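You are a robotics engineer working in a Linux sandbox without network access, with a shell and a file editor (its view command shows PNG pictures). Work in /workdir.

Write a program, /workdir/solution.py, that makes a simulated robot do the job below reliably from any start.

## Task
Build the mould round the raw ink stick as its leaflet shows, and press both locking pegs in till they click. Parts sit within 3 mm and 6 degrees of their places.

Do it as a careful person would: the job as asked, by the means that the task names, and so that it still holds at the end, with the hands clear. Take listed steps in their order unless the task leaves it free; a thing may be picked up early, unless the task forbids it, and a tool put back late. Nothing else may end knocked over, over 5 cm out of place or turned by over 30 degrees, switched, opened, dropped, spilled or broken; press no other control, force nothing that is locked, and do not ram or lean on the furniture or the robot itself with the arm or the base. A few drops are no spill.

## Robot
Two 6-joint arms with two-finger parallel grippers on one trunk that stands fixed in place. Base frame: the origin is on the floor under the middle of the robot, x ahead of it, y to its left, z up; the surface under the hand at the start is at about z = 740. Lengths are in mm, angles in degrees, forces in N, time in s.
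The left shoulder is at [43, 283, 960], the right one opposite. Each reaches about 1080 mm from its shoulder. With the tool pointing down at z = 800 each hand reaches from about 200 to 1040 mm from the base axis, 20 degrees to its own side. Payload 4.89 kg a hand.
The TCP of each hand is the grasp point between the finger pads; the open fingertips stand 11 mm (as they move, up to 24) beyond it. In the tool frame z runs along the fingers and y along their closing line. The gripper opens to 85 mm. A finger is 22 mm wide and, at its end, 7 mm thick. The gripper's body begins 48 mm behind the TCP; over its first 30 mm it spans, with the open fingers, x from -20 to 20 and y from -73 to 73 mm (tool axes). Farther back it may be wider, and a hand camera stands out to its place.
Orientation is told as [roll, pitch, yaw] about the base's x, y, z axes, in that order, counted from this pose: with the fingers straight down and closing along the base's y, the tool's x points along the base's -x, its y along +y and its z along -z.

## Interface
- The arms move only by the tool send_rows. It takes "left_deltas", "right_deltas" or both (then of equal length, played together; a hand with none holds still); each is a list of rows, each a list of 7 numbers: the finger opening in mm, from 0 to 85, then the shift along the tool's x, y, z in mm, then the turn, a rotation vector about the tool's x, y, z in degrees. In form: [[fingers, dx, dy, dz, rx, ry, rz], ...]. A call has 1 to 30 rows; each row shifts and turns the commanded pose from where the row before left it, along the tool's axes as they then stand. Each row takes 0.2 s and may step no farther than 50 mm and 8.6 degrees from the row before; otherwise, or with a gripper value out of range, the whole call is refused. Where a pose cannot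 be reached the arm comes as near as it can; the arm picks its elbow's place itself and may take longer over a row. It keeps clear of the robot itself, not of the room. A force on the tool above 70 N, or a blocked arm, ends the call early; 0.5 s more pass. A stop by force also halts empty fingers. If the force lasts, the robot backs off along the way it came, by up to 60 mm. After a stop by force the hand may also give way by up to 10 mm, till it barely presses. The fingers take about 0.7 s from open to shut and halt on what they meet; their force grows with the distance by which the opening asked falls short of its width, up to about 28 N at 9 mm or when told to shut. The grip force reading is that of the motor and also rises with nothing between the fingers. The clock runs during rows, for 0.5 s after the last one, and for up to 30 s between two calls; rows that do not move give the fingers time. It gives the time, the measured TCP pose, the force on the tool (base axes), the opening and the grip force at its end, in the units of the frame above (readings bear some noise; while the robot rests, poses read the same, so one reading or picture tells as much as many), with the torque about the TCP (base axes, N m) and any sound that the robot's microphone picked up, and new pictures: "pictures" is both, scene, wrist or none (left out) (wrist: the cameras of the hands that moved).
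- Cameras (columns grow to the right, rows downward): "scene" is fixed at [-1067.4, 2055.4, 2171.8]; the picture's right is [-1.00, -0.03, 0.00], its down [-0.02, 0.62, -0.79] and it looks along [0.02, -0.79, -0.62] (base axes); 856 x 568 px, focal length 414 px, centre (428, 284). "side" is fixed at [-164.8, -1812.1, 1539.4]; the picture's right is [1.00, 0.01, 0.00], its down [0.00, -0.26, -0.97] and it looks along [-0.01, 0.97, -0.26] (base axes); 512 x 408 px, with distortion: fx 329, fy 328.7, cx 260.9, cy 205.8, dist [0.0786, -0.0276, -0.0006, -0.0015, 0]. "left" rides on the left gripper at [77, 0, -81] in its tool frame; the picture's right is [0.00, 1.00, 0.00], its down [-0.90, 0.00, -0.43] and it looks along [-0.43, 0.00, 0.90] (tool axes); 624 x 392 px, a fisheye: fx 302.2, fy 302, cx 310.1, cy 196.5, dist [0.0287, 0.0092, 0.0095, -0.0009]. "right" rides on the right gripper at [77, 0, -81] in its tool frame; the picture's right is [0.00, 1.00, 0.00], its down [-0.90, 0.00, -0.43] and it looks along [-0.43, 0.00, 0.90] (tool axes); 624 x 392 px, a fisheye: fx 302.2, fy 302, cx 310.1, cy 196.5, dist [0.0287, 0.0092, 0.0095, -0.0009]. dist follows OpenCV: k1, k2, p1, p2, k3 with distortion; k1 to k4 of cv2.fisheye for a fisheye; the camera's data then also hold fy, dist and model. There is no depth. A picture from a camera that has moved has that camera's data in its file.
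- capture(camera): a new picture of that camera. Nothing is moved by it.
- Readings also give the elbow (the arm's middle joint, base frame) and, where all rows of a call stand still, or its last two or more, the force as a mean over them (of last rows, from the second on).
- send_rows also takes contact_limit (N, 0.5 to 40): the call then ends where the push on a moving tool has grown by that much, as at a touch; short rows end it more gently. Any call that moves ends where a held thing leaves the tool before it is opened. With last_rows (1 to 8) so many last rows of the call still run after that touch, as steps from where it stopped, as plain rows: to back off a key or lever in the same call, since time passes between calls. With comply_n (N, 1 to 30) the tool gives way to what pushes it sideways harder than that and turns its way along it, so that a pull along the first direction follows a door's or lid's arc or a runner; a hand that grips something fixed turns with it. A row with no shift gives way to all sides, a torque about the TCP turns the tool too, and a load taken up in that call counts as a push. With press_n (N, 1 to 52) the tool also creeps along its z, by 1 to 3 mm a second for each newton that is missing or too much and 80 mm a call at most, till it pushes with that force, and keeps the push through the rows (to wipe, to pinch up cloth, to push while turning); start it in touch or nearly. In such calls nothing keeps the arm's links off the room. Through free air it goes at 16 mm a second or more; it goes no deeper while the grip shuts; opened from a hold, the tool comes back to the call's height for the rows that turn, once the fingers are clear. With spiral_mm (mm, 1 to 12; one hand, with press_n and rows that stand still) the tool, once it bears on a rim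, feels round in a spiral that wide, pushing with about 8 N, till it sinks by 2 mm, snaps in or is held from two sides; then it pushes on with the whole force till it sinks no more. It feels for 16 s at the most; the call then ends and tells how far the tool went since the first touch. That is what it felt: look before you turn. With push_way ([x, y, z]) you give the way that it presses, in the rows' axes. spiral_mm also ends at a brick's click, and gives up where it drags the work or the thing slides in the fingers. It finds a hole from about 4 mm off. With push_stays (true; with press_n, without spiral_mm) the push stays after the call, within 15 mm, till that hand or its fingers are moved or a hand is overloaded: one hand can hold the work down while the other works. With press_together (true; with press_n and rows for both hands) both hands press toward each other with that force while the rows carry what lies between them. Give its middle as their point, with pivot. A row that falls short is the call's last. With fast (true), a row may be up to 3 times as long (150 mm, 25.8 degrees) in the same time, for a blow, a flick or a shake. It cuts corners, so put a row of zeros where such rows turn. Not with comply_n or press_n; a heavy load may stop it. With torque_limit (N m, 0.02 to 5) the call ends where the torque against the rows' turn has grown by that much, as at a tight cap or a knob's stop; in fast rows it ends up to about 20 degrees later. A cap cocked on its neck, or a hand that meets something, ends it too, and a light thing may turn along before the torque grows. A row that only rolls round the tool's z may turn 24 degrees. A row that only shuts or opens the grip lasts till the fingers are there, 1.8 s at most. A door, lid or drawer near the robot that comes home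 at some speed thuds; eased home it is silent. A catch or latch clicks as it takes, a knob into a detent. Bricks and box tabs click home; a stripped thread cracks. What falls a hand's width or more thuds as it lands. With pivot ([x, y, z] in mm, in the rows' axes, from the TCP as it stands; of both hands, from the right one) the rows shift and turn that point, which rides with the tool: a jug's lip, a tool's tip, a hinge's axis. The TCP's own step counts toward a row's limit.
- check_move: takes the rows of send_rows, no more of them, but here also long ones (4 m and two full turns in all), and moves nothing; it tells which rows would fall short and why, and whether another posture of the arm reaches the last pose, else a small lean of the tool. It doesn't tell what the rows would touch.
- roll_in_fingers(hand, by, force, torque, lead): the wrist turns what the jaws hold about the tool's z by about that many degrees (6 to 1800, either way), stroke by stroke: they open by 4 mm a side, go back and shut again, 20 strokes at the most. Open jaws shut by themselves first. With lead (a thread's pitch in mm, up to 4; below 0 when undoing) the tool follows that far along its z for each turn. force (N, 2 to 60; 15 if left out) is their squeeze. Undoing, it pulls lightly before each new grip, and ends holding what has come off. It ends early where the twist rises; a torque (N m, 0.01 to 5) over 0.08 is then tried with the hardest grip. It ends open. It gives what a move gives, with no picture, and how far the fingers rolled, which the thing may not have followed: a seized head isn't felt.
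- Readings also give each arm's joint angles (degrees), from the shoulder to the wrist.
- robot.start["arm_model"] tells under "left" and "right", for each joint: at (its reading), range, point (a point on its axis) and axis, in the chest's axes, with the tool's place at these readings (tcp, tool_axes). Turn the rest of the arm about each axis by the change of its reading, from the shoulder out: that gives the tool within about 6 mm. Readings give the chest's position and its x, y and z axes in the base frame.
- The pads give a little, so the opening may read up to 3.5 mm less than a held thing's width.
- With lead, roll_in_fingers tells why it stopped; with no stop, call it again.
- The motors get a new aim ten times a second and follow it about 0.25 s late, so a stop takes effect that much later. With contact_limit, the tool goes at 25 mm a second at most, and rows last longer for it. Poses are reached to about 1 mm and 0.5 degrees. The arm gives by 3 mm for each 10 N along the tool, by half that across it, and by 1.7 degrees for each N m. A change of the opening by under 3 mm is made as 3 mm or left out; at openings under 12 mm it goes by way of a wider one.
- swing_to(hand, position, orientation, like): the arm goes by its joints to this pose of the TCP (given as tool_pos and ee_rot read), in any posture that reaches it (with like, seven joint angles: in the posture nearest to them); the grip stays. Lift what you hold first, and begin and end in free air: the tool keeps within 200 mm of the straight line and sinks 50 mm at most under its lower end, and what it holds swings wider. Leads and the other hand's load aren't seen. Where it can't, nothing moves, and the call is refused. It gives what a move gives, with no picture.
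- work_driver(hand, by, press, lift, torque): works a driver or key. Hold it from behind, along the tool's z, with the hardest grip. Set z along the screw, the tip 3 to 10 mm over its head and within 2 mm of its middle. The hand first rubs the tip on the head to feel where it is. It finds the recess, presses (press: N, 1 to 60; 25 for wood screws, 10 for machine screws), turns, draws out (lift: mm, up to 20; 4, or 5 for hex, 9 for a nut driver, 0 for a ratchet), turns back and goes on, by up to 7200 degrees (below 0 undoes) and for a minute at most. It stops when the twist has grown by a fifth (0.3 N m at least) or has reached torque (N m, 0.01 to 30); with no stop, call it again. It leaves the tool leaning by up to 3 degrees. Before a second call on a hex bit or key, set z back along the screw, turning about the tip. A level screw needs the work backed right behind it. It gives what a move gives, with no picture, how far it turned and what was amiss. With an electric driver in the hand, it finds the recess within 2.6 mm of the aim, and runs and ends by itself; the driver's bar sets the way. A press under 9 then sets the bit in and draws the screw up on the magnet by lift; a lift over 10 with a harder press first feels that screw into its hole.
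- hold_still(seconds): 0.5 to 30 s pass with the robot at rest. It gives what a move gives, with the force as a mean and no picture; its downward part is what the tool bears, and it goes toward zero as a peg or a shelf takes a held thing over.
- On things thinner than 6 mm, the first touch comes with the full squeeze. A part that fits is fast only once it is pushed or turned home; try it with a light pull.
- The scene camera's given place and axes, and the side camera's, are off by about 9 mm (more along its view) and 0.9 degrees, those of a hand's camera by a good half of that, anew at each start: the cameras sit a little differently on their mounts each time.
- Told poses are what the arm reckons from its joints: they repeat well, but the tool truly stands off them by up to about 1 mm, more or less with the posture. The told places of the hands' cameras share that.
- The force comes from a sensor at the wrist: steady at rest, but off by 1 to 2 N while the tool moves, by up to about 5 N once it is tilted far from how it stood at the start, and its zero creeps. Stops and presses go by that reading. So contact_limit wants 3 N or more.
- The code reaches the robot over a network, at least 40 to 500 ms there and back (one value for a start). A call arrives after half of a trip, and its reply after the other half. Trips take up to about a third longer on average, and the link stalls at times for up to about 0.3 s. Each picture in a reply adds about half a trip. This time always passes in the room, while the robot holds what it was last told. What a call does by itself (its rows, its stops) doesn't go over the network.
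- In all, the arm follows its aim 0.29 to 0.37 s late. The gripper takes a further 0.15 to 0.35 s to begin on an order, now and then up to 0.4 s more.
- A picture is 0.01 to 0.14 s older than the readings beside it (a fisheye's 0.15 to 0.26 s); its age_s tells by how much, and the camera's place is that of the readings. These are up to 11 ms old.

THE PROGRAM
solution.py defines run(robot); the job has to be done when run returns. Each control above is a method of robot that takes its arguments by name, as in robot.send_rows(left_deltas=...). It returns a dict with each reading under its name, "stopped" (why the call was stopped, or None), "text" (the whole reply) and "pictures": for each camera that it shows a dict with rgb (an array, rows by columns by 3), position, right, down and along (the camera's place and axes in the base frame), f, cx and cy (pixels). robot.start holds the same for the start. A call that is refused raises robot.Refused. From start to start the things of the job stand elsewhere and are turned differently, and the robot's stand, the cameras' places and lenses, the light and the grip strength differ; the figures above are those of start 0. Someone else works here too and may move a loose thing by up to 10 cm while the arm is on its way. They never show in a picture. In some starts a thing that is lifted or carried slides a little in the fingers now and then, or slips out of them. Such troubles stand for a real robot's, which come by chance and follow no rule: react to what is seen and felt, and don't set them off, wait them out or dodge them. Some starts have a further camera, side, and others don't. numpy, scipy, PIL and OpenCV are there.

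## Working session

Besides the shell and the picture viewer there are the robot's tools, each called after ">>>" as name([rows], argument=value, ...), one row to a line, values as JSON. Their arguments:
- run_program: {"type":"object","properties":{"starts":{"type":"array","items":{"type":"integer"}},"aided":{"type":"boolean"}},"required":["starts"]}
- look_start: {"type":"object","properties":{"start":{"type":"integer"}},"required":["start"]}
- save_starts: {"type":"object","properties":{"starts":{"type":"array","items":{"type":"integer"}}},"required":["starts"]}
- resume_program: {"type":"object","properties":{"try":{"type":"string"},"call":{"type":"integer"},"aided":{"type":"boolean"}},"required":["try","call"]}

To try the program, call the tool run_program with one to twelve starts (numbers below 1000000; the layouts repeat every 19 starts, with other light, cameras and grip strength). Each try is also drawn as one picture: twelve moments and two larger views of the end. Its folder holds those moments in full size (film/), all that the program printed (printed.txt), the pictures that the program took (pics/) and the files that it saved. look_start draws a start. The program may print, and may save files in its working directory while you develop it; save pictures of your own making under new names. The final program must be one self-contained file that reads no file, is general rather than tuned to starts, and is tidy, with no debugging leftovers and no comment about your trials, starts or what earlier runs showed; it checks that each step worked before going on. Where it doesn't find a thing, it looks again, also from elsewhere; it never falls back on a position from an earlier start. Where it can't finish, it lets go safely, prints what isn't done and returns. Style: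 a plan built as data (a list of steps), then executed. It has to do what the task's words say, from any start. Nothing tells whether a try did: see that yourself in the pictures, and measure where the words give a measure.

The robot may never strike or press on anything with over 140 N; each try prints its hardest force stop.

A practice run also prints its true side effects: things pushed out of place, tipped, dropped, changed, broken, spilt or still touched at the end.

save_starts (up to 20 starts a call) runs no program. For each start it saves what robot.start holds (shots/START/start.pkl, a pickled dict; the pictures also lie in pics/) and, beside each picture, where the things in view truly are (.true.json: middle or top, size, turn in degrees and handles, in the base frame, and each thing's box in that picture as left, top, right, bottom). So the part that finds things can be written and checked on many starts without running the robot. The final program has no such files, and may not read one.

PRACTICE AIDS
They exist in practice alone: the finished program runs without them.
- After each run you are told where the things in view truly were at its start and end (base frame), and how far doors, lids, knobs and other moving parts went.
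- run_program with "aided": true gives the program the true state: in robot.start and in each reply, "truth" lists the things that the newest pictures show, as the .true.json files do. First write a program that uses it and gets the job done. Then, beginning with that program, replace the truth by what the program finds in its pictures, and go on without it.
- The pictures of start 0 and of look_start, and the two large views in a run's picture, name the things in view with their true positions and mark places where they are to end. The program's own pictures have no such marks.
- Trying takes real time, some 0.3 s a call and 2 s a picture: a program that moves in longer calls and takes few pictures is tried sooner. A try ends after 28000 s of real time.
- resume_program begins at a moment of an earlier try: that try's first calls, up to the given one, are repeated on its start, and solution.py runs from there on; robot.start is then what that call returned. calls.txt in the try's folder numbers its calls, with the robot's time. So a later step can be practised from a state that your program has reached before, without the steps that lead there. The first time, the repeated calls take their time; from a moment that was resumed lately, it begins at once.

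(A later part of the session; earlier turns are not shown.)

```bash
cd /workdir && cat src/2_vision.py
```

```text
# ---------------------------------------------------------------- vision

# Colours as log(R/G), log(G/B) and log brightness, relative to the table: lit from above, then shaded.
COLOURS = {
    "table": [(0.0, 0.0, 0.0), (0.03, 0.02, -0.35), (0.03, 0.0, -0.75), (0.13, 0.14, -0.05),
              (0.13, 0.14, -0.35)],
    "white": [(0.13, 0.09, 0.35)],
    "paper": [(0.13, 0.09, 0.35), (0.13, 0.12, 0.05), (0.13, 0.14, -0.35)],
    "black": [(0.16, 0.11, -0.8), (0.16, 0.11, -1.3)],
    "pale": [(0.29, 0.38, 0.12), (0.35, 0.45, -0.55)],
    "copper": [(0.43, 0.40, -0.13), (0.48, 0.44, -0.75)],
    "brown": [(0.40, 0.31, -0.46), (0.42, 0.33, -1.15)],
    "yellow": [(0.28, 0.71, 0.0), (0.30, 0.85, -0.7)],
    "red": [(0.78, 0.19, -0.3), (0.88, 0.14, -1.1)],
    "blue": [(-0.12, -0.26, -0.3), (-0.14, -0.30, -0.8)],
}
COLOUR_SCALE = np.array([1.0, 1.0, 0.35])
GRID, GRID_CORNER = 2.0, (420, -540)


def table_grid(height, half_width=-GRID_CORNER[1]):
    x, y = np.meshgrid(np.arange(GRID_CORNER[0], 1000, GRID), np.arange(-half_width, half_width, GRID), indexing="ij")
    return np.dstack([x, y, np.full(x.shape, height)])


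def sample(image, pixels, mode=cv2.INTER_LINEAR):
    """The image's values at a two-dimensional array of pixel places; 0 outside."""
    return cv2.remap(image, pixels.astype(np.float32), None, mode)


class View:
    """A picture of a hand camera, with the hand's pose and the camera's pose on the hand, its mount."""

    def __init__(self, picture, hand, opening, mount):
        self.hand, self.opening = hand, opening
        self.focal = np.array([picture["f"], picture["fy"]], float)
        self.centre = np.array([picture["cx"], picture["cy"]], float)
        self.lens = np.array(picture["dist"], float)
        self.image = cv2.GaussianBlur(picture["rgb"].astype(np.float32), (0, 0), 0.6) + 4
        self.remount(mount)
        self.image *= 150 / self.table_colour()
        logs = np.log(cv2.GaussianBlur(self.image, (0, 0), 0.6) / 150)
        red, green, blue = np.moveaxis(logs, 2, 0)
        tone = np.dstack([red - green, green - blue, logs.mean(2)]) * COLOUR_SCALE
        shades = [(name, i, shade) for name, row in COLOURS.items() for i, shade in enumerate(row)]
        misfit = np.array([((tone - shade * COLOUR_SCALE) ** 2).sum(2) for _, _, shade in shades], np.float32)
        like = np.exp((misfit.min(0) - misfit) / 0.006)
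        self.lit = {name: like[k].astype(np.float16) for k, (name, i, _) in enumerate(shades) if i == 0}
        self.any_shade = {name: like[[n == name for n, _, _ in shades]].max(0).astype(np.float16)
                          for name in COLOURS}

    def remount(self, mount):
        self.camera = self.hand @ mount
        self.eye = self.camera[:3, 3]
        height, width = self.image.shape[:2]
        covered = np.ones((height, width), np.uint8)
        covered[3:-3, 3:-3] = 0
        for size, centre in finger_boxes(self.opening):
            pixels = self.project(apply(self.hand, box_skin(size, centre, 10)))
            cv2.fillConvexPoly(covered, cv2.convexHull(pixels.round().astype(np.int32)), 1)
        self.clear = 1 - cv2.dilate(covered, np.ones((5, 5), np.uint8))

    def table_colour(self):
        pixels = self.project(table_grid(TABLE, 380)[15::2, ::2]).reshape(-1, 2)
        pixels = np.unique(pixels[self.shows(pixels)].round().astype(int), axis=0)
        colours = self.image[pixels[:, 1], pixels[:, 0]] if len(pixels) > 300 else self.image[self.clear > 0]
        blueness = np.log(colours[:, 2] / colours[:, 0])
        bluish = colours[np.abs(blueness - np.percentile(blueness, 88)) < 0.07]
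        return np.median(bluish[bluish.sum(1) >= np.median(bluish.sum(1))], axis=0)

    def pixels(self, points):
        """Pixel places of points given in the camera's frame."""
        radius = np.hypot(points[..., 0], points[..., 1]) + 1e-9
        angle = np.arctan2(radius, points[..., 2])
        bent = angle * np.polyval([*self.lens[::-1], 1], np.minimum(angle, 1.5) ** 2)
        return points[..., :2] * (bent / radius)[..., None] * self.focal + self.centre

    def project(self, points):
        return self.pixels(apply(inv(self.camera), points))

    def shows(self, pixels):
        height, width = self.clear.shape
        columns, rows = np.moveaxis(pixels.round().astype(int), -1, 0)
        return self.clear[rows.clip(0, height - 1), columns.clip(0, width - 1)] > 0

    def likeness(self, colour, pixels, lit=False):
        """How like the colour the picture is at these places, from 0 to 1; 0 where it is covered."""
        layer = (self.lit if lit else self.any_shade)[colour].astype(np.float32) * self.clear
        return sample(layer, pixels.reshape(-1, *pixels.shape[-2:])).reshape(pixels.shape[:-1])

    def unhidden(self, points, others):
        seen = np.ones(len(points), bool)
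        for other in others:
            back = inv(other.pose)
            seen &= ~other.kind.shape.hides(apply(back, points), apply(back, self.eye))
        return seen

    def edges(self, shape, pose, others):
        """The shape's edge points in sight, their pixels, the edges' normals there, and their share."""
        index = shape.outline(apply(inv(pose), self.eye))
        total = max(1, len(index))
        points = apply(pose, shape.points[index])
        index = index[self.shows(self.project(points)) & self.unhidden(points, others)]
        points = shape.points[index]
        pixels = self.project(apply(pose, points))
        along = self.project(apply(pose, points + 0.1 * shape.tangents[index])) - pixels
        normals = along[:, ::-1] * (1, -1) / (norm(along, axis=1, keepdims=True) + 1e-9)
        return points, pixels, normals, len(index) / total

    def nearest_edges(self, pixels, normals, reach):
        """Offset along each normal to the strongest edge within reach, and that edge's strength."""
        if not len(pixels):
            return np.zeros(0), np.zeros(0)
        half = int(np.ceil(2 * reach)) + 3
        steps = np.arange(-half, half + 1) / 2
        lines = pixels[:, None] + steps[:, None] * normals[:, None]
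        along = (normals[:, ::-1] * (1, -1))[:, None]
        profile = sum(sample(self.image, lines + side * along, cv2.INTER_CUBIC) for side in (-1, 0, 1)) / 3
        slope = norm(profile[:, 2:] - profile[:, :-2], axis=2)
        before, here, after, steps = slope[:, :-2], slope[:, 1:-1], slope[:, 2:], steps[2:-2]
        merit = here * np.exp(-0.5 * (steps / reach) ** 2) * (here >= np.maximum(before, after))
        rows, peak = np.arange(len(pixels)), merit.argmax(1)
        a, b, c = before[rows, peak], here[rows, peak], after[rows, peak]
        offset = steps[peak] + np.clip(0.25 * (a - c) / (a - 2 * b + c - 1e-6), -0.25, 0.25)
        return offset, b * (merit.max(1) > 0)

    def scale(self, pose):
        """Pixels for each mm at a pose."""
        return self.focal[0] / norm(pose[:3, 3] - self.eye)


def fit_edges(views, shape, poses_at, start, spread, reaches, others=(), begin=None):
    """Adjusts the unknowns till the shape's edges lie on those of the pictures.

    poses_at(unknowns) gives the shape's pose in each camera's frame; spread tells how far each
    unknown may be expected to lie from start; reaches are the widths of the searches in mm.
    """
    unknowns, spread = np.array(start if begin is None else begin, float), np.array(spread, float)
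    for reach in reaches:
        matches = []
        for view, pose in zip(views, poses_at(unknowns)):
            pose = view.camera @ pose
            width = max(1.5, reach * view.scale(pose))
            points, pixels, normals, _ = view.edges(shape, pose, others)
            offset, strength = view.nearest_edges(pixels, normals, width)
            matches.append((points, pixels + offset[:, None] * normals, normals,
                            np.clip(strength / 30, 0, 1) * (strength > 6), np.full(len(points), width / 3)))
        trust, tolerance = (np.concatenate([match[k] for match in matches]) for k in (3, 4))

        def misses(values):
            return np.concatenate([((view.pixels(apply(pose, points)) - found) * normals).sum(1)
                                   for view, pose, (points, found, normals, _, _)
                                   in zip(views, poses_at(values), matches)])

        miss = misses(unknowns)
        slopes = np.column_stack([(misses(unknowns + 0.01 * step) - miss) / 0.01
                                  for step in np.eye(len(unknowns))])
        change = np.zeros(len(unknowns))
        for slack in (3, 2, 1, 1):
            weight = trust / (1 + ((miss + slopes @ change) / (slack * tolerance)) ** 2)
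            change = -np.linalg.solve(slopes.T * weight @ slopes + np.diag(spread ** -2),
                                      slopes.T * weight @ miss + (unknowns - start) / spread ** 2)
        unknowns += change
    return unknowns


def fit_pose(views, kind, guess, spread, reaches, others=(), axes=np.eye(3)):
    """The pose near the guess that fits best; spread is along and about the given axes."""
    pivot = np.eye(4)
    pivot[:3, :3], pivot[:3, 3] = axes, guess[:3, 3]
    rest, backs = inv(pivot) @ guess, [inv(view.camera) for view in views]

    def pose_at(values):
        return pivot @ frame(values[:3], values[3:]) @ rest

    return pose_at(fit_edges(views, kind.shape, lambda values: [back @ pose_at(values) for back in backs],
                             np.zeros(6), spread, reaches, others))


def face_marks(kind):
    """Points on and just outside a thing's upper face (in its frame), and the colours of the former."""
    size = np.array(kind.size, float)
    if kind is PEG:
        inside = [(x, y) for x in (-17, -12, -7) for y in (-5, 0, 5)] + [(x, 0) for x in range(0, 20, 3)]
        outside = [(x, y) for x in (-17, -9) for y in (-15, 15)] + [(-27, 0), (2, 8), (2, -8)]
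        colours, top = ["blue"] * 9 + ["yellow"] * 7, 2.0
    else:
        skin = box_skin((size[0] + 9, size[1] + 9, 0), (0, 0, 0), 7)[:, :2]
        outside = np.unique(skin[(np.abs(skin) > size[:2] / 2 + 4).any(1)], axis=0)
        inside = list(itertools.product(*(np.linspace(2.5 - s / 2, s / 2 - 2.5, int(np.clip(s / 8, 4, 12)))
                                          for s in size[:2])))
        colours, top = [kind.colour] * len(inside), 0.0 if kind is BASE else size[2] / 2
    inside, outside = (np.c_[points, np.full(len(points), top)] for points in (inside, outside))
    return inside, outside, np.array(colours)


def agreement(view, kind, pose, others=()):
    """How well the picture bears out a pose: the shares of edges found, of colour, and in sight."""
    _, pixels, normals, in_sight = view.edges(kind.shape, pose, others)
    if len(pixels) < 12:
        return 0.0, 0.0, 0.0
    offset, strength = view.nearest_edges(pixels, normals, max(2.0, 1.2 * view.scale(pose)))
    found = np.mean((np.abs(offset) < max(0.9, 0.6 * view.scale(pose))) & (strength > 8))
    # The yoke's upright faces take on the table's colour, so its upper face alone may do.
    eyes = [view.eye] + [pose[:3, 3] + (0, 0, 1000)] * (kind is YOKE)
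    return found, max(colour_share(view, kind, pose, eye, others) for eye in eyes), in_sight


def colour_share(view, kind, pose, eye, others):
    """How well the faces that are turned to the eye show the thing's colour."""
    points, colours = surface_marks(kind, apply(inv(pose), eye))
    points = apply(pose, points)
    pixels = view.project(points)
    seen = view.shows(pixels) & view.unhidden(points, others)
    like = np.zeros(len(points))
    for colour in set(colours):
        like[colours == colour] = view.likeness(colour, pixels[colours == colour])
    return like[seen].mean() if seen.any() else 0.0


def surface_marks(kind, eye):
    """Points on the faces that are turned to the eye (in the thing's frame), and their colours."""
    if kind is PEG:
        across = np.r_[0, eye[1:]] / (norm(eye[1:]) + 1e-9)
        along = np.r_[np.linspace(-18, -6, 7), np.linspace(4, 19, 7)]
        points = np.outer(along, (1, 0, 0)) + np.outer(np.where(along < 0, 9.5, 3.8), across)
        return points, np.where(along < 0, "blue", "yellow")
    size = np.array(kind.size, float)
    centre = np.array([0, 0, -size[2] / 2 * (kind is BASE)])
    facing = np.abs(eye - centre) / norm(eye - centre) * size.prod() / size
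    faces = []
    for axis in np.nonzero(facing > 0.5 * facing.max())[0]:
        normal = np.eye(3)[axis] * np.sign((eye - centre)[axis])
        faces.append(box_skin((size - 5) * (normal == 0), centre + normal * size / 2, 6))
    points = np.vstack(faces)
    return points, np.full(len(points), kind.colour)


def spot(view, kind, others=()):
    """The patches of a thing's colour and outline in the picture, as things that lie roughly there."""
    inside, outside, colours = face_marks(kind)
    grid = table_grid(TABLE - kind.shape.corners[:, 2].min() + inside[0, 2])
    pixels = view.project(grid)
    margin = int(max(kind.size) / 2 / GRID) + 12
    layers = {colour: np.pad(view.likeness(colour, pixels, lit=kind is not PEG), margin)
              for colour in set(colours)}
    body = cv2.blur(sum(layers.values()), (5, 5))[margin:-margin, margin:-margin]
    cells = np.argwhere(body > 0.4)
    cells = cells[view.unhidden(grid[cells[:, 0], cells[:, 1]], others)]
    if len(cells) > 4000:
        cells = cells[(cells % 2 == 0).all(1)]
    if not len(cells):
        return []

    def cover(colour, marks, yaw):
        offsets = (apply(frame(rpy=(0, 0, yaw)), marks)[:, :2] / GRID).round().astype(int)
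        spots = cells[:, None] + margin + offsets
        return layers[colour][spots[..., 0], spots[..., 1]].mean(1)

    yaws = range(0, 360 if kind is PEG else 180, 4 if kind.size[0] > 90 else 9)
    scores = np.array([np.mean([cover(colour, inside[colours == colour], yaw) for colour in layers], axis=0)
                       - cover(kind.colour, outside, yaw) for yaw in yaws])
    places = grid[cells[:, 0], cells[:, 1]] - (0, 0, inside[0, 2])
    merits, things = scores.max(0), []
    while merits.max() > 0.35 and len(things) < kind.count + 3:
        k = merits.argmax()
        things.append(Thing(kind, frame(places[k], (0, 0, yaws[scores[:, k].argmax()])), merits[k]))
        merits[things[-1].distance(places) < 3] = 0
    return things


def spot_leaflets(views, base):
    """The leaflets behind the base, each known by its foot: a long line with paper behind and table before it."""
    grid, foot = table_grid(TABLE, 1000), 0
    for view in views:
        pixels = view.project(grid)
        paper, table = view.likeness("paper", pixels), view.likeness("table", pixels)
        foot = np.maximum(foot, paper * np.roll(table * (1 - paper), 5, axis=0))
    foot[grid[..., 0] < base[0, 3] + PLATE[1] / 2] = 0
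    yaws, scores, half = range(80, 101), [], int(LEAFLET.size[0] / 2 / GRID)
    for yaw in yaws:
        rise = round(half / np.tan(np.radians(yaw)))
        line = cv2.line(np.zeros((41, 2 * half + 1), np.float32), (0, 20 - rise), (2 * half, 20 + rise), 1)
        scores.append(cv2.filter2D(foot, -1, line / line.sum(), borderType=cv2.BORDER_CONSTANT))
    scores, leaflets = np.array(scores), []
    while scores.max() > 0.6:
        turn, row, column = np.unravel_index(scores.argmax(), scores.shape)
        leaflets.append(Thing(LEAFLET, frame(grid[row, column], (0, 0, yaws[turn])), scores.max()))
        scores[:, max(0, row - 25):, max(0, column - 2 * half):column + 2 * half] = 0
    return leaflets


ON_TABLE = (5, 5, 0.3, 0.1, 0.1, 6)


def measure(view, kind, guess, others=(), spread=ON_TABLE, reaches=(4, 3, 2, 1, 0.5, 0.5)):
    """The thing near the guess, scored by how well the picture bears it out."""
    pose = fit_pose([view], kind, guess, spread, reaches, others)
    found, colour, in_sight = agreement(view, kind, pose, others)
    return Thing(kind, pose, found * min(1.0, colour / 0.6) * min(1.0, in_sight / 0.6))


def detect(view, kind, others):
    """Candidates for things that lie upright on the table; a doubtful one is also tried along its length."""
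    found = [measure(view, kind, rough.pose, others) for rough in spot(view, kind, others)]
    shifts = [frame((share * kind.size[0], 0, 0)) for share in np.linspace(-0.2, 0.2, 61)]
    slid = [measure(view, kind, slide_onto_edges(view, kind, thing.pose, shifts), others)
            for thing in found if 0.5 < thing.score < 0.85]
    return found + [thing for thing in slid if thing.score > 0.85]


def distinct(things):
    """The best scored things that do not run into each other."""
    kept = []
    for thing in sorted(things, key=lambda thing: -thing.score):
        if all(thing.gap(other) > -3 for other in kept):
            kept.append(thing)
    return kept


def slide_onto_edges(view, kind, guess, shifts):
    """Of the poses guess @ shift, the one whose edges lie on the most contrast."""
    points, _, normals, _ = view.edges(kind.shape, guess, ())
    if not len(points):
        return guess
    soft = cv2.GaussianBlur(view.image, (0, 0), 1.2)
    poses = inv(view.camera) @ guess @ np.array(shifts)
    pixels = view.pixels(points @ poses[:, :3, :3].transpose(0, 2, 1) + poses[:, None, :3, 3])
    contrast = norm(sample(soft, pixels + 1.5 * normals) - sample(soft, pixels - 1.5 * normals), axis=2)
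    return guess @ shifts[(np.minimum(contrast, 40) * view.shows(pixels)).sum(1).argmax()]


def sight_base(view):
    """The base as a camera sees it whose mount is not known yet."""
    shifts = [frame((u, v, z), (0, 0, yaw)) for u, v, z, yaw
              in itertools.product(range(-40, 41, 4), range(-12, 13, 3), (-12, 0, 12), range(-6, 7, 2))]
    found = [Thing(BASE, np.eye(4), 0)]
    for base in spot(view, BASE)[:2]:
        for _ in range(2):
            base = measure(view, BASE, slide_onto_edges(view, BASE, base.pose, shifts), spread=(10, 10, 15, 1, 1, 4))
            found.append(base)
    return max(found, key=lambda thing: thing.score)


def calibrate(views, sightings):
    """The correction of the camera's mount and the base's pose that fit all views of the base at once."""
    first = sightings[0]
    sightings = [min((pose, pose @ frame(rpy=(0, 0, 180))), key=lambda pose: askew(pose, first))
                 for pose in sightings]
    corners = [apply(inv(view.camera) @ pose, BASE.shape.corners) for view, pose in zip(views, sightings)]
    backs = [inv(view.camera) for view in views]
    start = np.r_[np.zeros(6), first[:2, 3], TABLE + PLATE[2], 0, 0, angles(first)[2]]
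    spread = np.array((8, 8, 12, 1, 1, 1, 15, 15, 0.5, 0.1, 0.1, 4))

    def poses_at(values):
        return [inv(posed(values[:6])) @ back @ posed(values[6:]) for back in backs]

    def misses(values):
        return np.concatenate([(values - start) / spread] + [
            (apply(pose, BASE.shape.corners) - seen).ravel() / 3 for pose, seen in zip(poses_at(values), corners)])

    rough = least_squares(misses, start, loss="cauchy").x
    values = fit_edges(views, BASE.shape, poses_at, start, spread, (3, 2, 1, 0.5, 0.5), begin=rough)
    return posed(values[:6]), posed(values[6:])


def colour_volume(views, colour, cells, others):
    """For each cell of a grid in space, how well the views agree that it has this colour."""
    likes, seen = [], []
    for view in views:
        layer = view.any_shade[colour].astype(np.float32)
        for other in others:
            if other.kind.colour == colour:
                outline = view.project(apply(other.pose, other.kind.shape.points)).round().astype(np.int32)
                cv2.fillConvexPoly(layer, cv2.convexHull(outline), 0.4)
        pixels = view.project(cells)
        seen.append(view.shows(pixels))
        likes.append(sample(layer, pixels.reshape(-1, *pixels.shape[-2:])).reshape(cells.shape[:-1]) * seen[-1])
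    likes, seen = np.array(likes), np.array(seen)
    likely = np.sort(likes, axis=0)[-2] > 0.3
    points, likes, seen = cells[likely], likes[:, likely], seen[:, likely]
    seen &= [view.unhidden(points, others) for view in views]
    free = np.all([other.distance(points) > 0 for other in others], axis=0)
    volume = np.zeros(cells.shape[:-1], np.float32)
    volume[likely] = free * ((likes * seen).sum(0) / np.maximum(seen.sum(0), 2)) ** 2
    return volume


def fill_volume(views, kind, centre, others):
    """Poses of a thing that fill the cells of its colour around centre, the best first."""
    pitch, reach, count = 3.0, 150, 600
    corner = np.r_[centre[:2] - reach, TABLE - pitch]
    cells = corner + pitch * np.moveaxis(np.indices(np.r_[2 * reach, 2 * reach, 110] // int(pitch)), 0, -1)
    if kind is PEG:
        marks = [("blue", box_skin((10, 10, 10), (-12, 0, 0), 5), 0.6),
                 ("yellow", np.outer(range(0, 20, 3), (1, 0, 0)), 0.4),
                 ("blue", box_skin((26, 28, 28), (-13, 0, 0), 9), -0.5)]
    else:
        marks = [(kind.colour, box_skin(np.subtract(kind.size, 5), 0, 9), 1.0),
                 (kind.colour, box_skin(np.add(kind.size, 8), 0, 12), -0.7)]
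    volumes = {colour: np.pad(colour_volume(views, colour, cells[1:-1, 1:-1, 1:-1], others), 1)
               for colour in {mark[0] for mark in marks}}
    weights = cv2.blur(volumes[kind.colour], (4, 4)).ravel().astype(float) ** 4
    if weights.max() < 0.005:
        return []

    def merit(places, turns):
        total = 0
        for colour, points, weight in marks:
            spots = points @ turns.as_matrix().transpose(0, 2, 1) + places[:, None]
            index = ((spots - corner) / pitch).round().astype(int).clip(0, np.subtract(cells.shape[:3], 1))
            total += weight * volumes[colour][index[..., 0], index[..., 1], index[..., 2]].mean(1)
        return total

    dice = np.random.default_rng(0)
    places = cells.reshape(-1, 3)[dice.choice(len(weights), count, p=weights / weights.sum())]
    turns = Rotation.from_euler("xyz", dice.normal(size=(count, 3)) * (300, 20, 300), degrees=True)
    merits = merit(places, turns)
    for stride in np.geomspace(1, 0.1, 80):
        shift = turns.apply(dice.normal(size=(count, 3)) * np.add(kind.size, 30) / 9 * stride)
        twist = dice.normal(size=(count, 3)) * np.array([1, 25 / kind.size[0], 25 / kind.size[0]]) * 0.7 * stride
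        trial = merit(places + shift, turns * Rotation.from_rotvec(twist))
        better = (trial > merits)[:, None]
        places, turns = places + shift * better, turns * Rotation.from_rotvec(twist * better)
        merits = np.maximum(merits, trial)
    return [frame(places[k], turns[k].as_euler("xyz", degrees=True)) for k in np.argsort(-merits) if merits[k] > 0.15]


def levelled(pose):
    """The pose turned the least so that one of its axes stands upright."""
    up = pose[:3, np.abs(pose[2, :3]).argmax()]
    turn = Rotation.align_vectors([(0, 0, np.sign(up[2]))], [up])[0]
    return frame(pose[:3, 3], turn.as_euler("xyz", degrees=True)) @ moved(pose, -pose[:3, 3])


def measure_freely(views, kind, guess, others, reaches=(4, 2, 1), spread=(6, 6, 6, 12, 12, 12)):
    """The thing near the guess, in any attitude, scored by how well all the views bear it out."""
    pose = fit_pose(views, kind, guess, spread, reaches, others)
    found, colour, in_sight = np.array([agreement(view, kind, pose, others) for view in views]).T
    score = (found * np.minimum(1, colour / 0.6)) @ in_sight / max(in_sight.sum(), 0.4 * len(views))
    solid = kind.shape.points[kind.shape.points[:, 0] < -4] if kind is PEG else kind.shape.points
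    depth = -clearance(others, apply(pose, solid))
    return Thing(kind, pose, score - 0.1 * max(0, depth - 1.5))


def is_turned_over(views, die, others):
    """Whether the die's carving is on the face that its pose takes for the plain one."""
    evidence = 0.0
    for view in views:
        way = apply(inv(die.pose), view.eye)
        facing = way[2] / norm(way)
        points = apply(die.pose, box_skin((36, 14, 0), (0, 0, 6 * np.sign(facing)), 1))
        pixels = view.project(points)
        seen = view.shows(pixels) & view.unhidden(points, others)
        if abs(facing) > 0.25 and seen.mean() > 0.3:
            brightness = sample(view.image, pixels[None, seen])[0].sum(1)
            evidence += facing * min(brightness.std() / brightness.mean() - 0.055, 0.055)
    return evidence < 0


def locate(views, kind, centre, others, seats):
    """The thing of this kind near centre, in a seat or however it has fallen; its score tells how surely."""
    others = [other for other in others if norm(other.pose[:2, 3] - centre[:2]) < 200 + other.kind.shape.radius]
    roughs = []
    for pose in fill_volume(views, kind, centre, others):
        if len(roughs) < 4 and all(apart(pose, kept) > 5 or abs(pose[:3, 0] @ kept[:3, 0]) < 0.98 for kept in roughs):
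            roughs.append(pose)
    turns = [frame(rpy=(roll, pitch, 0)) for roll in ((0,) if kind is PEG else (0, 45, 90, 135))
             for pitch in ((0, 90) if kind is END else (0,))]
    guesses = list(seats)
    for pose, turn in itertools.product(roughs, turns):
        level = levelled(pose @ turn)
        fall = level[2, 3] - TABLE - kind.half_height(level)
        guesses += [pose @ turn, level] + ([raised(level, -fall)] if 3 < abs(fall) < 20 else [])
    found = sorted((measure_freely(views, kind, guess, others) for guess in guesses), key=lambda thing: -thing.score)
    found = [measure_freely(views, kind, thing.pose, others, (2, 1, 0.5, 0.5)) for thing in found[:4]]
    for seat in seats:
        found.append(measure_freely(views, kind, seat, others, (1.5, 0.8, 0.5), (0.3, 0.3, 0.3, 0.2, 0.2, 0.3)))
        found[-1].score *= kind.faintness
    thing = max(found, key=lambda thing: thing.score, default=Thing(kind, np.eye(4), 0))
    if kind is DIE and is_turned_over(views, thing, others):
        thing.pose = thing.pose @ ATTITUDES[1]
    return thing
```

```bash
cd /workdir && cat src/3_arm.py
```

```text
# ---------------------------------------------------------------- the arms

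TO_TOOL = np.array([-1.0, 1.0, -1.0])
OUT_OF_REACH = "out of reach"
# The open gripper and its camera. Near the forearm they make the robot swing aside by itself.
HAND_BULK = np.vstack([box_skin((44, 146, 60), (0, 0, 55), 15), (-90, 0, 85)])
READING_NOISE = np.diag([0.4] * 3 + [0.14] * 3) ** 2    # how far the hand rests from the commanded pose


def between(start, goal, step, turn):
    """Evenly spaced waypoints after start, up to goal."""
    roll, pitch, yaw = np.abs(goal[3:] - start[3:])
    count = np.ceil(max(norm(goal[:3] - start[:3]) / step, np.hypot(pitch, roll + yaw) / turn, 1))
    return list(np.linspace(start, goal, int(count) + 1)[1:])


def filled(corners, step):
    """Waypoints a row apart on the way from the first corner through all the others."""
    return [point for start, goal in zip(corners, corners[1:]) for point in between(start, goal, step, 8)]


class Chain:
    """The joints of an arm, to tell which poses it reaches and how easily."""

    def __init__(self, model, chest, home):
        moving = norm(model["axis"], axis=1) > 0.5
        self.points = np.array(model["point"])[moving] + chest
        self.axes = np.array(model["axis"])[moving]
        self.room = (np.array(model["range"]) - np.array(model["at"])[:, None])[moving]
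        self.home = home

    def forward(self, turns):
        """The hand's pose, and the joints' points and axes, after these turns from the home posture."""
        pose, points, axes = np.eye(4), [], []
        for point, axis, turn in zip(self.points, self.axes, turns):
            points.append(apply(pose, point))
            axes.append(pose[:3, :3] @ axis)
            joint = np.eye(4)
            joint[:3, :3] = cv2.Rodrigues(axis * turn)[0]
            joint[:3, 3] = point - joint[:3, :3] @ point
            pose = pose @ joint
        return pose @ posed(self.home), np.array(points), np.array(axes)

    def reach(self, pose):
        """The play left at a pose (below 0 if it is out of reach), and the places of the wrist's joints.

        Play is the least of the degrees to a joint's end or a straight wrist, and the mm to the arm's own links.
        """
        turns, waypoint = np.zeros(len(self.axes)), self.waypoint(pose)
        for goal in between(self.home, waypoint, 150, 35) + [waypoint] * 5:
            goal = posed(goal)
            pose, points, axes = self.forward(turns)
            miss = np.r_[goal[:3, 3] - pose[:3, 3], 200 * np.radians(turn_of(goal @ inv(pose)))]
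            slopes = np.hstack([np.cross(axes, pose[:3, 3] - points), 200 * axes])
            turns += np.linalg.solve(slopes @ slopes.T + 100 * np.eye(len(turns)), slopes @ miss)
        turns = np.degrees(turns)
        wrist_bend = np.degrees(np.arccos(min(1, abs(axes[-1] @ axes[-3]))))
        elbow, wrist, knuckle = points[-4:-1]
        links = np.vstack([np.linspace(elbow, wrist, 20), np.linspace(wrist, 1.5 * wrist - 0.5 * knuckle, 5)])
        play = min((turns - self.room[:, 0]).min(), (self.room[:, 1] - turns).min(), wrist_bend - 22,
                   cdist(apply(pose, HAND_BULK), links).min() - 75)
        return play if norm(miss) < 1 else -1, np.vstack([points[-3:-1], points[-1] + 100 * pose[:3, 2]])

    def waypoint(self, pose):
        """The waypoint of a pose, its yaw wound the way that the wrist can turn."""
        numbers = spelled(pose)
        bearing = np.degrees(np.arctan2(*(pose[:3, 3] - self.points[0])[1::-1]))
        numbers[5] = (numbers[5] - bearing + 180) % 360 + bearing - 180
        return numbers


class Arm:
    """An arm with its camera. Rows add up on the commanded pose; aim is the estimate of that pose."""

    def __init__(self, robot, side):
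        self.robot, self.side, self.reply, self.heard = robot, side, robot.start, ""
        self.sign = 1 if side == "left" else -1
        self.aim, self.doubt, self.asked = self.reading(), READING_NOISE.copy(), OPEN
        self.chain = Chain(robot.start["arm_model"][side], robot.start["chest position"], self.reading())
        camera = robot.start["pictures"][side]
        axes = Rotation.from_matrix(np.column_stack([camera["right"], camera["down"], camera["along"]]))
        self.mount = inv(self.pose) @ frame(camera["position"], axes.as_euler("xyz", degrees=True))
        self.base = None    # the base's pose as this arm reckons it
        self.held = None    # the thing in the fingers, with its pose in the hand's frame
        self.span = 0.0    # the opening with which it was taken

    def reading(self):
        return np.r_[self.reply[f"{self.side}_tool_pos"], self.reply[f"{self.side}_ee_rot"]].astype(float)

    @property
    def pose(self):
        return posed(self.reading())

    @property
    def opening(self):
        return self.reply[f"{self.side}_opening"]

    @property
    def load(self):
        """The held thing in the base frame."""
        return Thing(self.held.kind, self.pose @ self.held.pose)

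    @property
    def has_lost_hold(self):
        return self.held is not None and self.opening < self.span - 4

    def waypoint(self, pose):
        """The waypoint of a pose, with the yaw nearest to the present one."""
        numbers = spelled(pose)
        numbers[5] += 360 * round((self.aim[5] - numbers[5]) / 360)
        return numbers

    def send(self, waypoints, **options):
        """Sends one row for each waypoint; returns why the arm stopped early, or None."""
        self.heard = ""
        for first in range(0, len(waypoints), 30):
            path = [self.aim] + waypoints[first:first + 30]
            steps = [inv(posed(a)) @ posed(b) for a, b in zip(path, path[1:])]
            rows = [[self.asked, *(step[:3, 3] * TO_TOOL), *(turn_of(step) * TO_TOOL)] for step in steps]
            self.reply = self.robot.send_rows(**{f"{self.side}_deltas": np.round(rows, 4).tolist()},
                                              pictures="none", **options)
            self.heard += self.reply["text"]
            self.aim = path[-1]
            stop = OUT_OF_REACH if OUT_OF_REACH in self.reply["text"] else self.reply["stopped"]
            if stop:
                self.aim = self.chain.waypoint(self.pose)
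                self.doubt = READING_NOISE + np.diag([0, 0, 25, 0, 0, 0])
            if self.has_lost_hold:
                raise Setback(f"the {self.held.kind.name} slipped from the fingers")
            if stop:
                return stop
            lever = np.eye(6)
            lever[:3, 3:] = np.cross(np.radians(path[-1][:3] - path[0][:3]), np.eye(3))
            self.doubt = lever @ self.doubt @ lever.T + READING_NOISE * np.diag([0.1] * 3 + [0.005] * 3)
        return None

    def follow(self, waypoints, step):
        """Moves through waypoints in free air, comes to rest, and corrects the aim by the reading.

        An arm that gets to the end of its reach comes back the way that it went.
        """
        path = filled([self.aim, *waypoints], step)
        stop = self.send(path + path[-1:] * 4)
        if stop == OUT_OF_REACH:
            passed = path[:np.argmin(norm(path - self.aim, axis=1))]
            self.send(filled([self.aim, *passed[::-1]], step))
        if stop:
            raise Setback(f"the {self.side} arm stopped: {stop}")
        aim = posed(self.aim)
        miss = np.r_[self.pose[:3, 3] - aim[:3, 3], turn_of(self.pose @ inv(aim))]
        if miss @ inv(self.doubt + READING_NOISE) @ miss > 150:
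            self.aim, self.doubt = self.chain.waypoint(self.pose), 25 * READING_NOISE
            raise Setback(f"the {self.side} arm fell short")
        gain = self.doubt @ inv(self.doubt + READING_NOISE)
        self.doubt = self.doubt - gain @ self.doubt
        shift, turn = np.split(gain @ miss, 2)
        self.aim = self.waypoint(frame(aim[:3, 3] + shift, turn) @ frame(rpy=self.aim[3:]))

    def move(self, *poses, step=35.0):
        self.follow([self.waypoint(pose) for pose in poses for _ in range(2)][:-1], step)

    def lift(self, height):
        self.move(raised(posed(self.aim), height), step=8)

    def approach(self, pose):
        """Comes down onto a pose, and again if the joints' dead band has left the hand aside."""
        order = pose
        for _ in range(3):
            self.move(raised(order, 12), order, step=8)
            miss = spelled(inv(pose) @ self.pose)
            if norm(miss[:2]) < 0.5 and abs(miss[5]) < 0.25:
                break
            order = order @ inv(posed(0.7 * miss))

    def feel(self, shifts, limit, step=1.0):
        """Moves slowly through places given from the present one; tells whether it met something."""
        path = filled([self.aim, *(self.aim + np.r_[shift, 0, 0, 0] for shift in shifts)], step)
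        return self.send(path, contact_limit=limit) is not None

    def grip(self, opening):
        self.asked = float(opening)
        self.send([self.aim] * 4)

    def look(self):
        picture = self.robot.capture(camera=self.side)["pictures"][self.side]
        return View(picture, self.pose, self.opening, self.mount)
```

```bash
cd /workdir && sed -n 1,360p src/4_task.py
```

```text
# ---------------------------------------------------------------- the plan

@dataclass(eq=False)
class Step:
    action: str    # the method of Job that does it
    name: str
    kind: Kind = None
    seat: tuple = ()    # the part's middle in the base's frame
    way_in: tuple = ()    # the places that it passes, from the seat; the first is clear of the mould
    drop: float = 0.0    # how far over its seat the fingers have to let it go
    nudge: float = 1.0    # how far aside it is tried where it does not go in


SIDE_NAMES = {-1: "first", 1: "second"}
PLAN = [
    Step("survey", "find the base and the parts"),
    Step("fit", "lay the carved die on its pins", DIE, (0, 0, 6), [(0, 0, 15)]),
    *(Step("fit", f"set the {SIDE_NAMES[s]} end block", END, (s * 53, 0, 14), [(0, 0, 21)]) for s in SIDES),
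    *(Step("fit", f"set the {SIDE_NAMES[s]} side cheek", CHEEK, (0, s * 20.9, 14),
           [(0, s * 1.6, 32), (0, s * 1.6, 24), (0, 0, 20)]) for s in SIDES),
    Step("fit", "put in the ink stick", INK, (0, 0, 18), [(0, 0, 21)], drop=12),
    Step("fit", "put in the pressing block", RED, (0, 0, 33), [(0, 0, 9)]),
    Step("fit", "lay the yoke on the posts", YOKE, (0, 0, 49), [(0, 0, 12)]),
    *(step for s in SIDES for step in (
        Step("fit", f"stick the {SIDE_NAMES[s]} peg in", PEG, (s * POST_AT, 0, 51), [(0, 0, 31)], drop=10, nudge=2.5),
        Step("press", f"press the {SIDE_NAMES[s]} peg home", PEG, (s * POST_AT, 0, 51)))),
    Step("inspect", "check the finished mould"),
]

PATIENCE = 24    # setbacks allowed in one step
SEEN, GLIMPSED = 0.6, 0.4    # the scores from which a thing counts as seen, and as worth a closer look
EASY = 12.0    # the play that an arm must have left where it works
CARRY = 885.0    # the TCP's height on the way
PARKED = (380, 520, 1000)
DETOURS = [(1000, 1000), (800, 300), (720, 240), (640, 160), (560, 80)]    # how far ahead and across the TCP may go
SURVEY = [(560, 200, 1060, 0), (700, 230, 1040, 0)]    # x, y to the arm's own side, z, yaw
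SEARCH = [(620, 0, 1040, 0), (640, 380, 1040, 0), (760, 100, 1040, 80), (760, 300, 1040, -80)]
# Views of a place: the hand's angles and the camera's distance.
BASE_VIEWS = [((0, 0, 0), 290), ((0, 0, 90), 200), ((0, 0, -90), 200), ((0, 0, 0), 190), ((0, -30, 0), 230),
              ((0, -25, 55), 220), ((0, -25, -55), 220)]
ROUND_VIEWS = [((0, 20, 0), 260), ((0, -15, 110), 240), ((0, -20, 30), 240), ((0, -20, -30), 240),
               ((0, -15, -110), 240)]
NUDGES = [(0, 0), (0, 0), (1, 0), (-1, 0), (2, 0), (-2, 0), (0, 1), (0, -1)]    # along the pads and across them
# Ways for a part to slide down in the fingers: how far aside and swung as well, and how doubtful that is.
SLIDES = [(0, 0, 0.08), (10, 0, 0.18), (10, 20, 0.25)]


def seat_poses(step, base):
    """All poses of a part that count as sitting in its seat."""
    seat = base @ frame(step.seat, (0, 90 * (step.kind is PEG), 0))
    return [seat @ turn for turn in step.kind.symmetries]


def sits(step, pose, base):
    """Whether a part is in its seat; a peg may still stand proud of it."""
    seat = min(seat_poses(step, base), key=lambda seat: askew(seat, pose))
    shift, proud = pose[:3, 3] - seat[:3, 3], step.drop * (step.kind is PEG)
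    sway = norm(step.kind.shape.corners @ (pose - seat)[:3, :3].T, axis=1).max()
    return norm(shift[:2]) < 2.8 and -2.5 < shift[2] < 2.5 + proud and sway < 4 + proud / 5


def carried(hand):
    return raised(hand, max(30.0, CARRY - hand[2, 3]))


def way_out(hand):
    """The most upward direction in which the fingers slide along what lies between them."""
    way = np.array([0, 0, 1]) - hand[2, 1] * hand[:3, 1]
    return way / norm(way)


def footprint(points):
    """A map of the table with 1 under the hull of these points."""
    cells = ((points[:, :2] - GRID_CORNER) / GRID).round().astype(np.int32)
    return cv2.fillConvexPoly(np.zeros(table_grid(TABLE).shape[:2], np.uint8), cv2.convexHull(cells[:, ::-1].copy()), 1)


def on_grid(layer, points):
    """A map's values under these points."""
    index = ((points[:, :2] - GRID_CORNER) / GRID).round().astype(int).clip(0, np.subtract(layer.shape, 1))
    return layer[index[:, 0], index[:, 1]]


class Job:
    """What is known of the workplace, and the skills that the plan's steps are made of."""

    def __init__(self, robot):
        self.arms = [Arm(robot, side) for side in ("left", "right")]
        self.arm = self.arms[1]    # the arm at work; the other one is parked
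        self.leaflets = []
        self.loose = []    # things that lie upright on the table
        self.fallen = []    # parts that lie in any other way
        self.missing = []    # things that are gone from where they last were
        self.seated = {}    # by step, with poses in the base's frame
        self.bare = np.zeros(table_grid(TABLE).shape[:2], np.uint8)    # a map of where the table was last seen bare
        self.outside = None    # a map of the distance from the area that the job's things took up at first
        self.target = None    # the thing that the fingers are about to take
        self.failed_grasps = []
        self.troublesome = []    # parts as they lay when they gave a setback
        self.done = set()

    # ------------------------------------------------------------ moving among the things

    def mould(self, base):
        return [Thing(BASE, base)] + [Thing(part.kind, base @ part.pose) for part in self.seated.values()]

    def fixtures(self, arm):
        return self.leaflets + (self.mould(arm.base) if arm.base is not None else [])

    def things(self, arm, without=None):
        pins = [Thing(PINS, arm.base)] if arm.base is not None else []
        return [thing for thing in self.fixtures(arm) + pins + self.fallen + self.loose if thing is not without]

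    def next_step(self, kind):
        """The step that fits the next part of this kind."""
        return min((step for step in PLAN if step.kind is kind and step.action == "fit"), key=self.done.__contains__)

    def forget(self, thing):
        self.loose, self.fallen = ([other for other in things if other is not thing]
                                   for things in (self.loose, self.fallen))

    def ease(self, arm, *poses):
        """The least play that the arm has at these poses; below 0 where it cannot or must not go."""
        plays, wrists = zip(*map(arm.chain.reach, poses))
        return min(plays) if clearance(self.leaflets, np.vstack(wrists), 100) > 80 else -1

    def use(self, arm):
        if arm is not self.arm:
            self.park(next(other for other in self.arms if other is not arm))
            self.arm = arm

    def park(self, arm):
        self.travel(arm, frame(np.multiply(PARKED, (1, arm.sign, 1))))

    def travel(self, arm, pose):
        """Goes to a pose over what is in the way, a part as low as that allows.

        Where the leaflets or the arm's reach call for it, the hand is drawn back or held upright on the way.
        """
        start, goal = arm.aim, arm.chain.waypoint(pose)
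        if norm(goal[:2] - start[:2]) < 15 and norm(goal[3:] - start[3:]) < 15:
            return arm.follow([goal], step=15)
        skin, things, routes = gripper_skin(arm.span if arm.held else arm.asked)[::3], self.things(arm), []
        if arm.held:
            skin = np.vstack([skin, apply(arm.held.pose, arm.held.kind.shape.points)])
        pace, floor = (25, TABLE + 18) if arm.held else (40, TABLE + 80)
        low_things = [thing for thing in things if thing.kind is not LEAFLET]
        for extra, (ahead, across), lean in itertools.product(range(0, 250, 40), DETOURS, (1, 0)):
            corners = [(min(x, ahead), arm.sign * max(arm.sign * y, -across), z, lean * roll, lean * pitch, yaw)
                       for x, y, z, roll, pitch, yaw in (start, goal)]
            route = np.array(filled([start, *np.array(corners), goal], pace))
            for point in route:
                while clearance(low_things, apply(posed(point), skin), floor=floor + extra) < 18:
                    point[2] += 6
            route[:, 2] = maximum_filter1d(route[:, 2], 3)
            room = clearance(self.leaflets, np.vstack([apply(posed(point), skin) for point in route]), 7)
            plays = np.array([self.ease(arm, posed(point)) for point in route])
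            if plays.min() > -8:
                routes.append((room + (plays - 4).clip(max=0).sum(), route))
                if routes[-1][0] > 6:
                    break
        if not routes:
            raise Setback(f"the {arm.side} arm has no safe way")
        route = best(routes)
        up = between(start, np.r_[start[:2], max(start[2], route[0][2]), start[3:]], 15, 8)
        arm.follow([*up, *route, route[-1], *between(route[-1], goal, 15, 8)], step=pace + 1)

    # ------------------------------------------------------------ looking

    def look_from(self, arm, pose):
        self.use(arm)
        arm.asked = OPEN
        self.travel(arm, pose)
        return arm.look()

    def look_over(self, arm, x, y, z, yaw):
        return self.look_from(arm, frame((x, y * arm.sign, z), (0, 0, yaw)))

    def viewpoints(self, arm, target, ways):
        """Poses with the target in the middle of the picture, or as near to that as there is reach and room."""
        inward = (arm.chain.points[0] - target) * (1, 1, 0)
        poses = []
        for rpy, distance in ways:
            centred = frame(target, rpy) @ frame((77 - 0.43 * distance, 0, 0.9 * distance - 81))
            for shift, height in itertools.product(range(0, 100, 15), (0, 30)):
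                pose = raised(moved(centred, shift * inward / norm(inward)), height)
                if (clearance(self.things(arm), apply(pose, gripper_skin(OPEN))) > 18
                        and self.ease(arm, pose) > EASY):
                    poses.append(pose)
                    break
        return poses

    def look_round(self, target):
        """Views of a place from all sides, by the arm that gets most of them."""
        poses = {arm: self.viewpoints(arm, target, ROUND_VIEWS) for arm in self.arms}
        arm = max(self.arms, key=lambda arm: (len(poses[arm]), arm is self.arm))
        return [self.look_from(arm, pose) for pose in poses[arm]]

    def take_stock(self, arm, view):
        """Puts what a view shows of the loose things in place of what was known of that area."""
        fixed, before = self.fixtures(arm) + self.fallen, self.loose
        found = [thing for kind in LOOSE_KINDS for thing in detect(view, kind, fixed) if thing.score > SEEN
                 and min(other.distance([thing.pose[:3, 3]])[0] for other in fixed) > 0]
        for thing in before:
            _, colour, in_sight = agreement(view, thing.kind, thing.pose, fixed)
            if in_sight < 0.95:
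                found.append(thing)
            elif colour > 0.5:
                again = measure(view, thing.kind, thing.pose, fixed)
                found.append(again if again.score > SEEN else Thing(thing.kind, thing.pose, SEEN))
        self.loose = distinct(found)
        self.missing += [thing for thing in before if not any(thing.is_at(other) for other in self.loose)]
        cells = table_grid(TABLE)
        pixels = view.project(cells)
        steep = view.shows(pixels) & (norm(cells - view.eye, axis=2) < 1.5 * (view.eye[2] - TABLE))
        self.bare[steep] = view.likeness("table", pixels)[steep] > 0.5

    def calibrate_camera(self, arm, rough):
        views = [self.look_from(arm, pose) for pose in self.viewpoints(arm, rough, BASE_VIEWS)]
        sightings = {view: base.pose for view, base in zip(views, map(sight_base, views)) if base.score > 0.5}
        if len(sightings) < 3:
            raise Setback("the base was not seen well enough")
        correction, base = calibrate(list(sightings), list(sightings.values()))
        for view in sightings:
            view.remount(arm.mount @ correction)
        if np.median([agreement(view, BASE, base)[0] for view in sightings]) < 0.6:
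            raise Setback("the views of the base do not agree")
        arm.mount = arm.mount @ correction
        arm.base = base if base[1, 0] > 0 else base @ frame(rpy=(0, 0, 180))

    def review(self, views):
        """Checks the seated parts that show; one that is found out of its seat has to be fitted again."""
        base = self.arm.base
        for step in list(self.seated):
            part = self.seated.pop(step)
            pose, others = base @ part.pose, self.things(self.arm)
            if np.mean([agreement(view, part.kind, pose, others)[2] for view in views]) > 0.3:
                seen = measure_freely(views, part.kind, pose, others, (2, 1, 0.5))
                if seen.score < SEEN or not sits(step, seen.pose, base):
                    seen = locate(views, part.kind, pose[:3, 3], others, [pose])
                if seen.score > SEEN and not sits(step, seen.pose, base):
                    self.fallen.append(seen)
                    self.done -= {other for other in PLAN if other.seat == step.seat}
                    continue
            self.seated[step] = part

    def hunt(self, lost):
        """Seeks a missing part from all sides around where it last was, however it may have fallen."""
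        kind, centre = lost.kind, np.r_[lost.pose[:2, 3], TABLE + 20]
        views = self.look_round(centre)
        self.forget(lost)
        arm, known = self.arm, self.loose
        if len(views) > 2:
            self.take_stock(arm, views[0])
            self.loose = [thing for thing in self.loose if thing.kind is not kind
                          or norm(thing.pose[:2, 3] - centre[:2]) > 130 or any(map(thing.is_at, known))]
            seats = [raised(seat_poses(step, arm.base)[0], step.drop * (kind is PEG))
                     for step in PLAN if step.kind is kind and step.action == "fit" and step not in self.seated]
            found = locate(views, kind, centre, self.things(arm), seats)
            if found.score > GLIMPSED:
                self.note(found)
            if norm(centre - arm.base[:3, 3]) < 160:
                self.review(views)
        self.missing.remove(lost)

    def note(self, thing):
        """Lists a part as loose if it lies upright on the table, else as fallen."""
        pose = min((thing.pose @ turn for turn in thing.kind.symmetries), key=tilt)
        height = TABLE + thing.kind.size[2] / 2
        if tilt(pose) < 9 and abs(pose[2, 3] - height) < 2:
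            self.loose.append(Thing(thing.kind, frame((*pose[:2, 3], height), (0, 0, angles(pose)[2])), thing.score))
        else:
            self.fallen.append(Thing(thing.kind, pose, thing.score))

    def find(self, kind, near=None):
        """The free parts of this kind; where none is known, it is sought, at last all over the table."""
        places = list(itertools.product(self.arms, SURVEY + SEARCH))
        centres = [self.arm.base] + [frame((x, y, 0)) for x in (760, 560) for y in (-330, -110, 110, 330)]
        while True:
            fallen, loose, missing = ([thing for thing in things if thing.kind is kind]
                                      for things in (self.fallen, self.loose, self.missing))
            if fallen or loose:
                loose.sort(key=lambda thing: -thing.score if near is None else apart(thing.pose, near))
                return fallen + loose
            if missing:
                self.hunt(missing[-1])
            elif places:
                arm, place = places.pop(0)
                self.take_stock(arm, self.look_over(arm, *place))
            elif centres:
                self.missing.append(Thing(kind, centres.pop(0)))
            else:
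                raise Impasse(f"no {kind.name} was found")

    def measure_held(self, arm, view):
        """Finds how the part sits in the fingers now, where it may have slid or swung."""
        hand, kind = arm.pose, arm.held.kind
        axes, pivot = hand[:3, :3], hand @ frame((0, 0, -15))
        stayed = fit_pose([view], kind, arm.load.pose, (0.3, 0.5, 0.15, 0.2, 0.15, 0.3), (1, 0.5, 0.5), axes=axes)
        choices = [(agreement(view, kind, stayed)[0], stayed)]
        for aside, swung, doubt in SLIDES:
            slides = [inv(stayed) @ pivot @ frame((x, 0, z), (0, swing, 0)) @ inv(pivot) @ stayed for x, z, swing
                      in itertools.product(range(-aside, aside + 1), range(-10, 1), range(-swung, swung + 1, 2))]
            slid = fit_pose([view], kind, slide_onto_edges(view, kind, stayed, slides),
                            (0.1 + aside / 5, 0.2, 2, 0.2, 0.15 + swung / 10, 0.2), (1, 0.5, 0.5), axes=axes)
            rise = (inv(pivot) @ slid @ inv(stayed) @ pivot)[2, 3]
            doubt += 0.1 * max(0, rise - 0.5) + 0.1 * (kind is PEG)
            choices.append((agreement(view, kind, slid)[0] - doubt, slid))
        arm.held.pose = inv(hand) @ best(choices)

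    def measure_base(self, arm, view):
        """The base's pose as the arm reckons it in its present posture."""
        others = self.mould(arm.base)[1:] + self.fallen + self.loose
        if arm.held:
            others.append(arm.load)
        return fit_pose([view], BASE, arm.base, (1, 1, 0.2, 0.05, 0.05, 0.3), (1.5, 0.8, 0.5), others)

    # ------------------------------------------------------------ picking up and putting down

    def seating(self, arm, step, held, base):
        """The easiest pose of the hand that brings a part, held like this, to its seat; or None."""
        skin, choices = gripper_skin(step.kind.size[1] + 6), []
        for seat in seat_poses(step, base):
            hand = raised(seat, step.drop) @ inv(held)
            if tilt(hand) < (60 if step.kind is PEG else 22) and clearance(self.things(arm), apply(hand, skin)) > 0.3:
                ease = self.ease(arm, hand, carried(hand))
                nearness = askew(hand, arm.pose) < 10 and arm.held is not None
                if ease > EASY - 4 * nearness:
                    choices.append((min(ease, 45) + 100 * nearness - abs(angles(hand)[2]) / 10, hand))
        return best(choices)

    def grasp_room(self, thing, grasp):
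        """The room that the gripper has at a grasp, and the opening with which it gets there."""
        hand = thing.pose @ grasp.pose
        if apply(hand, gripper_skin(grasp.width))[:, 2].min() > TABLE + 1.2:
            for margin in (9, 4.5):
                opening = min(OPEN, grasp.width + margin)
                points = apply(hand, gripper_skin(opening))
                points = np.vstack([points, points[::2] + 15 * way_out(hand)])
                room = clearance(self.things(self.arm, without=thing), points, 6)
                if room > 1 and thing.distance(points).min() > 1:
                    return room - (9 - margin), opening
        return None, None

    def trespass(self, hand, opening):
        """How far the gripper reaches out of the job's area where it is low enough to meet other things."""
        body = apply(hand, gripper_skin(opening))
        return on_grid(self.outside, body[body[:, 2] < TABLE + 60]).max(initial=50) - 50

    def choose_grasp(self, thing, step, most=3):
        """The arm and grasp that bring a part to its seat with the fewest regrasps, up to most; or None."""
        rooms = {}
        for moves in range(most + 1):
            choices = []
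            for grasp in sorted(grasps(thing.kind)[0], key=lambda grasp: grasp.cost):
                hand = thing.pose @ grasp.pose
                if grasp.moves > moves or tilt(hand) > STEEPEST or len(choices) > 60:
                    continue
```

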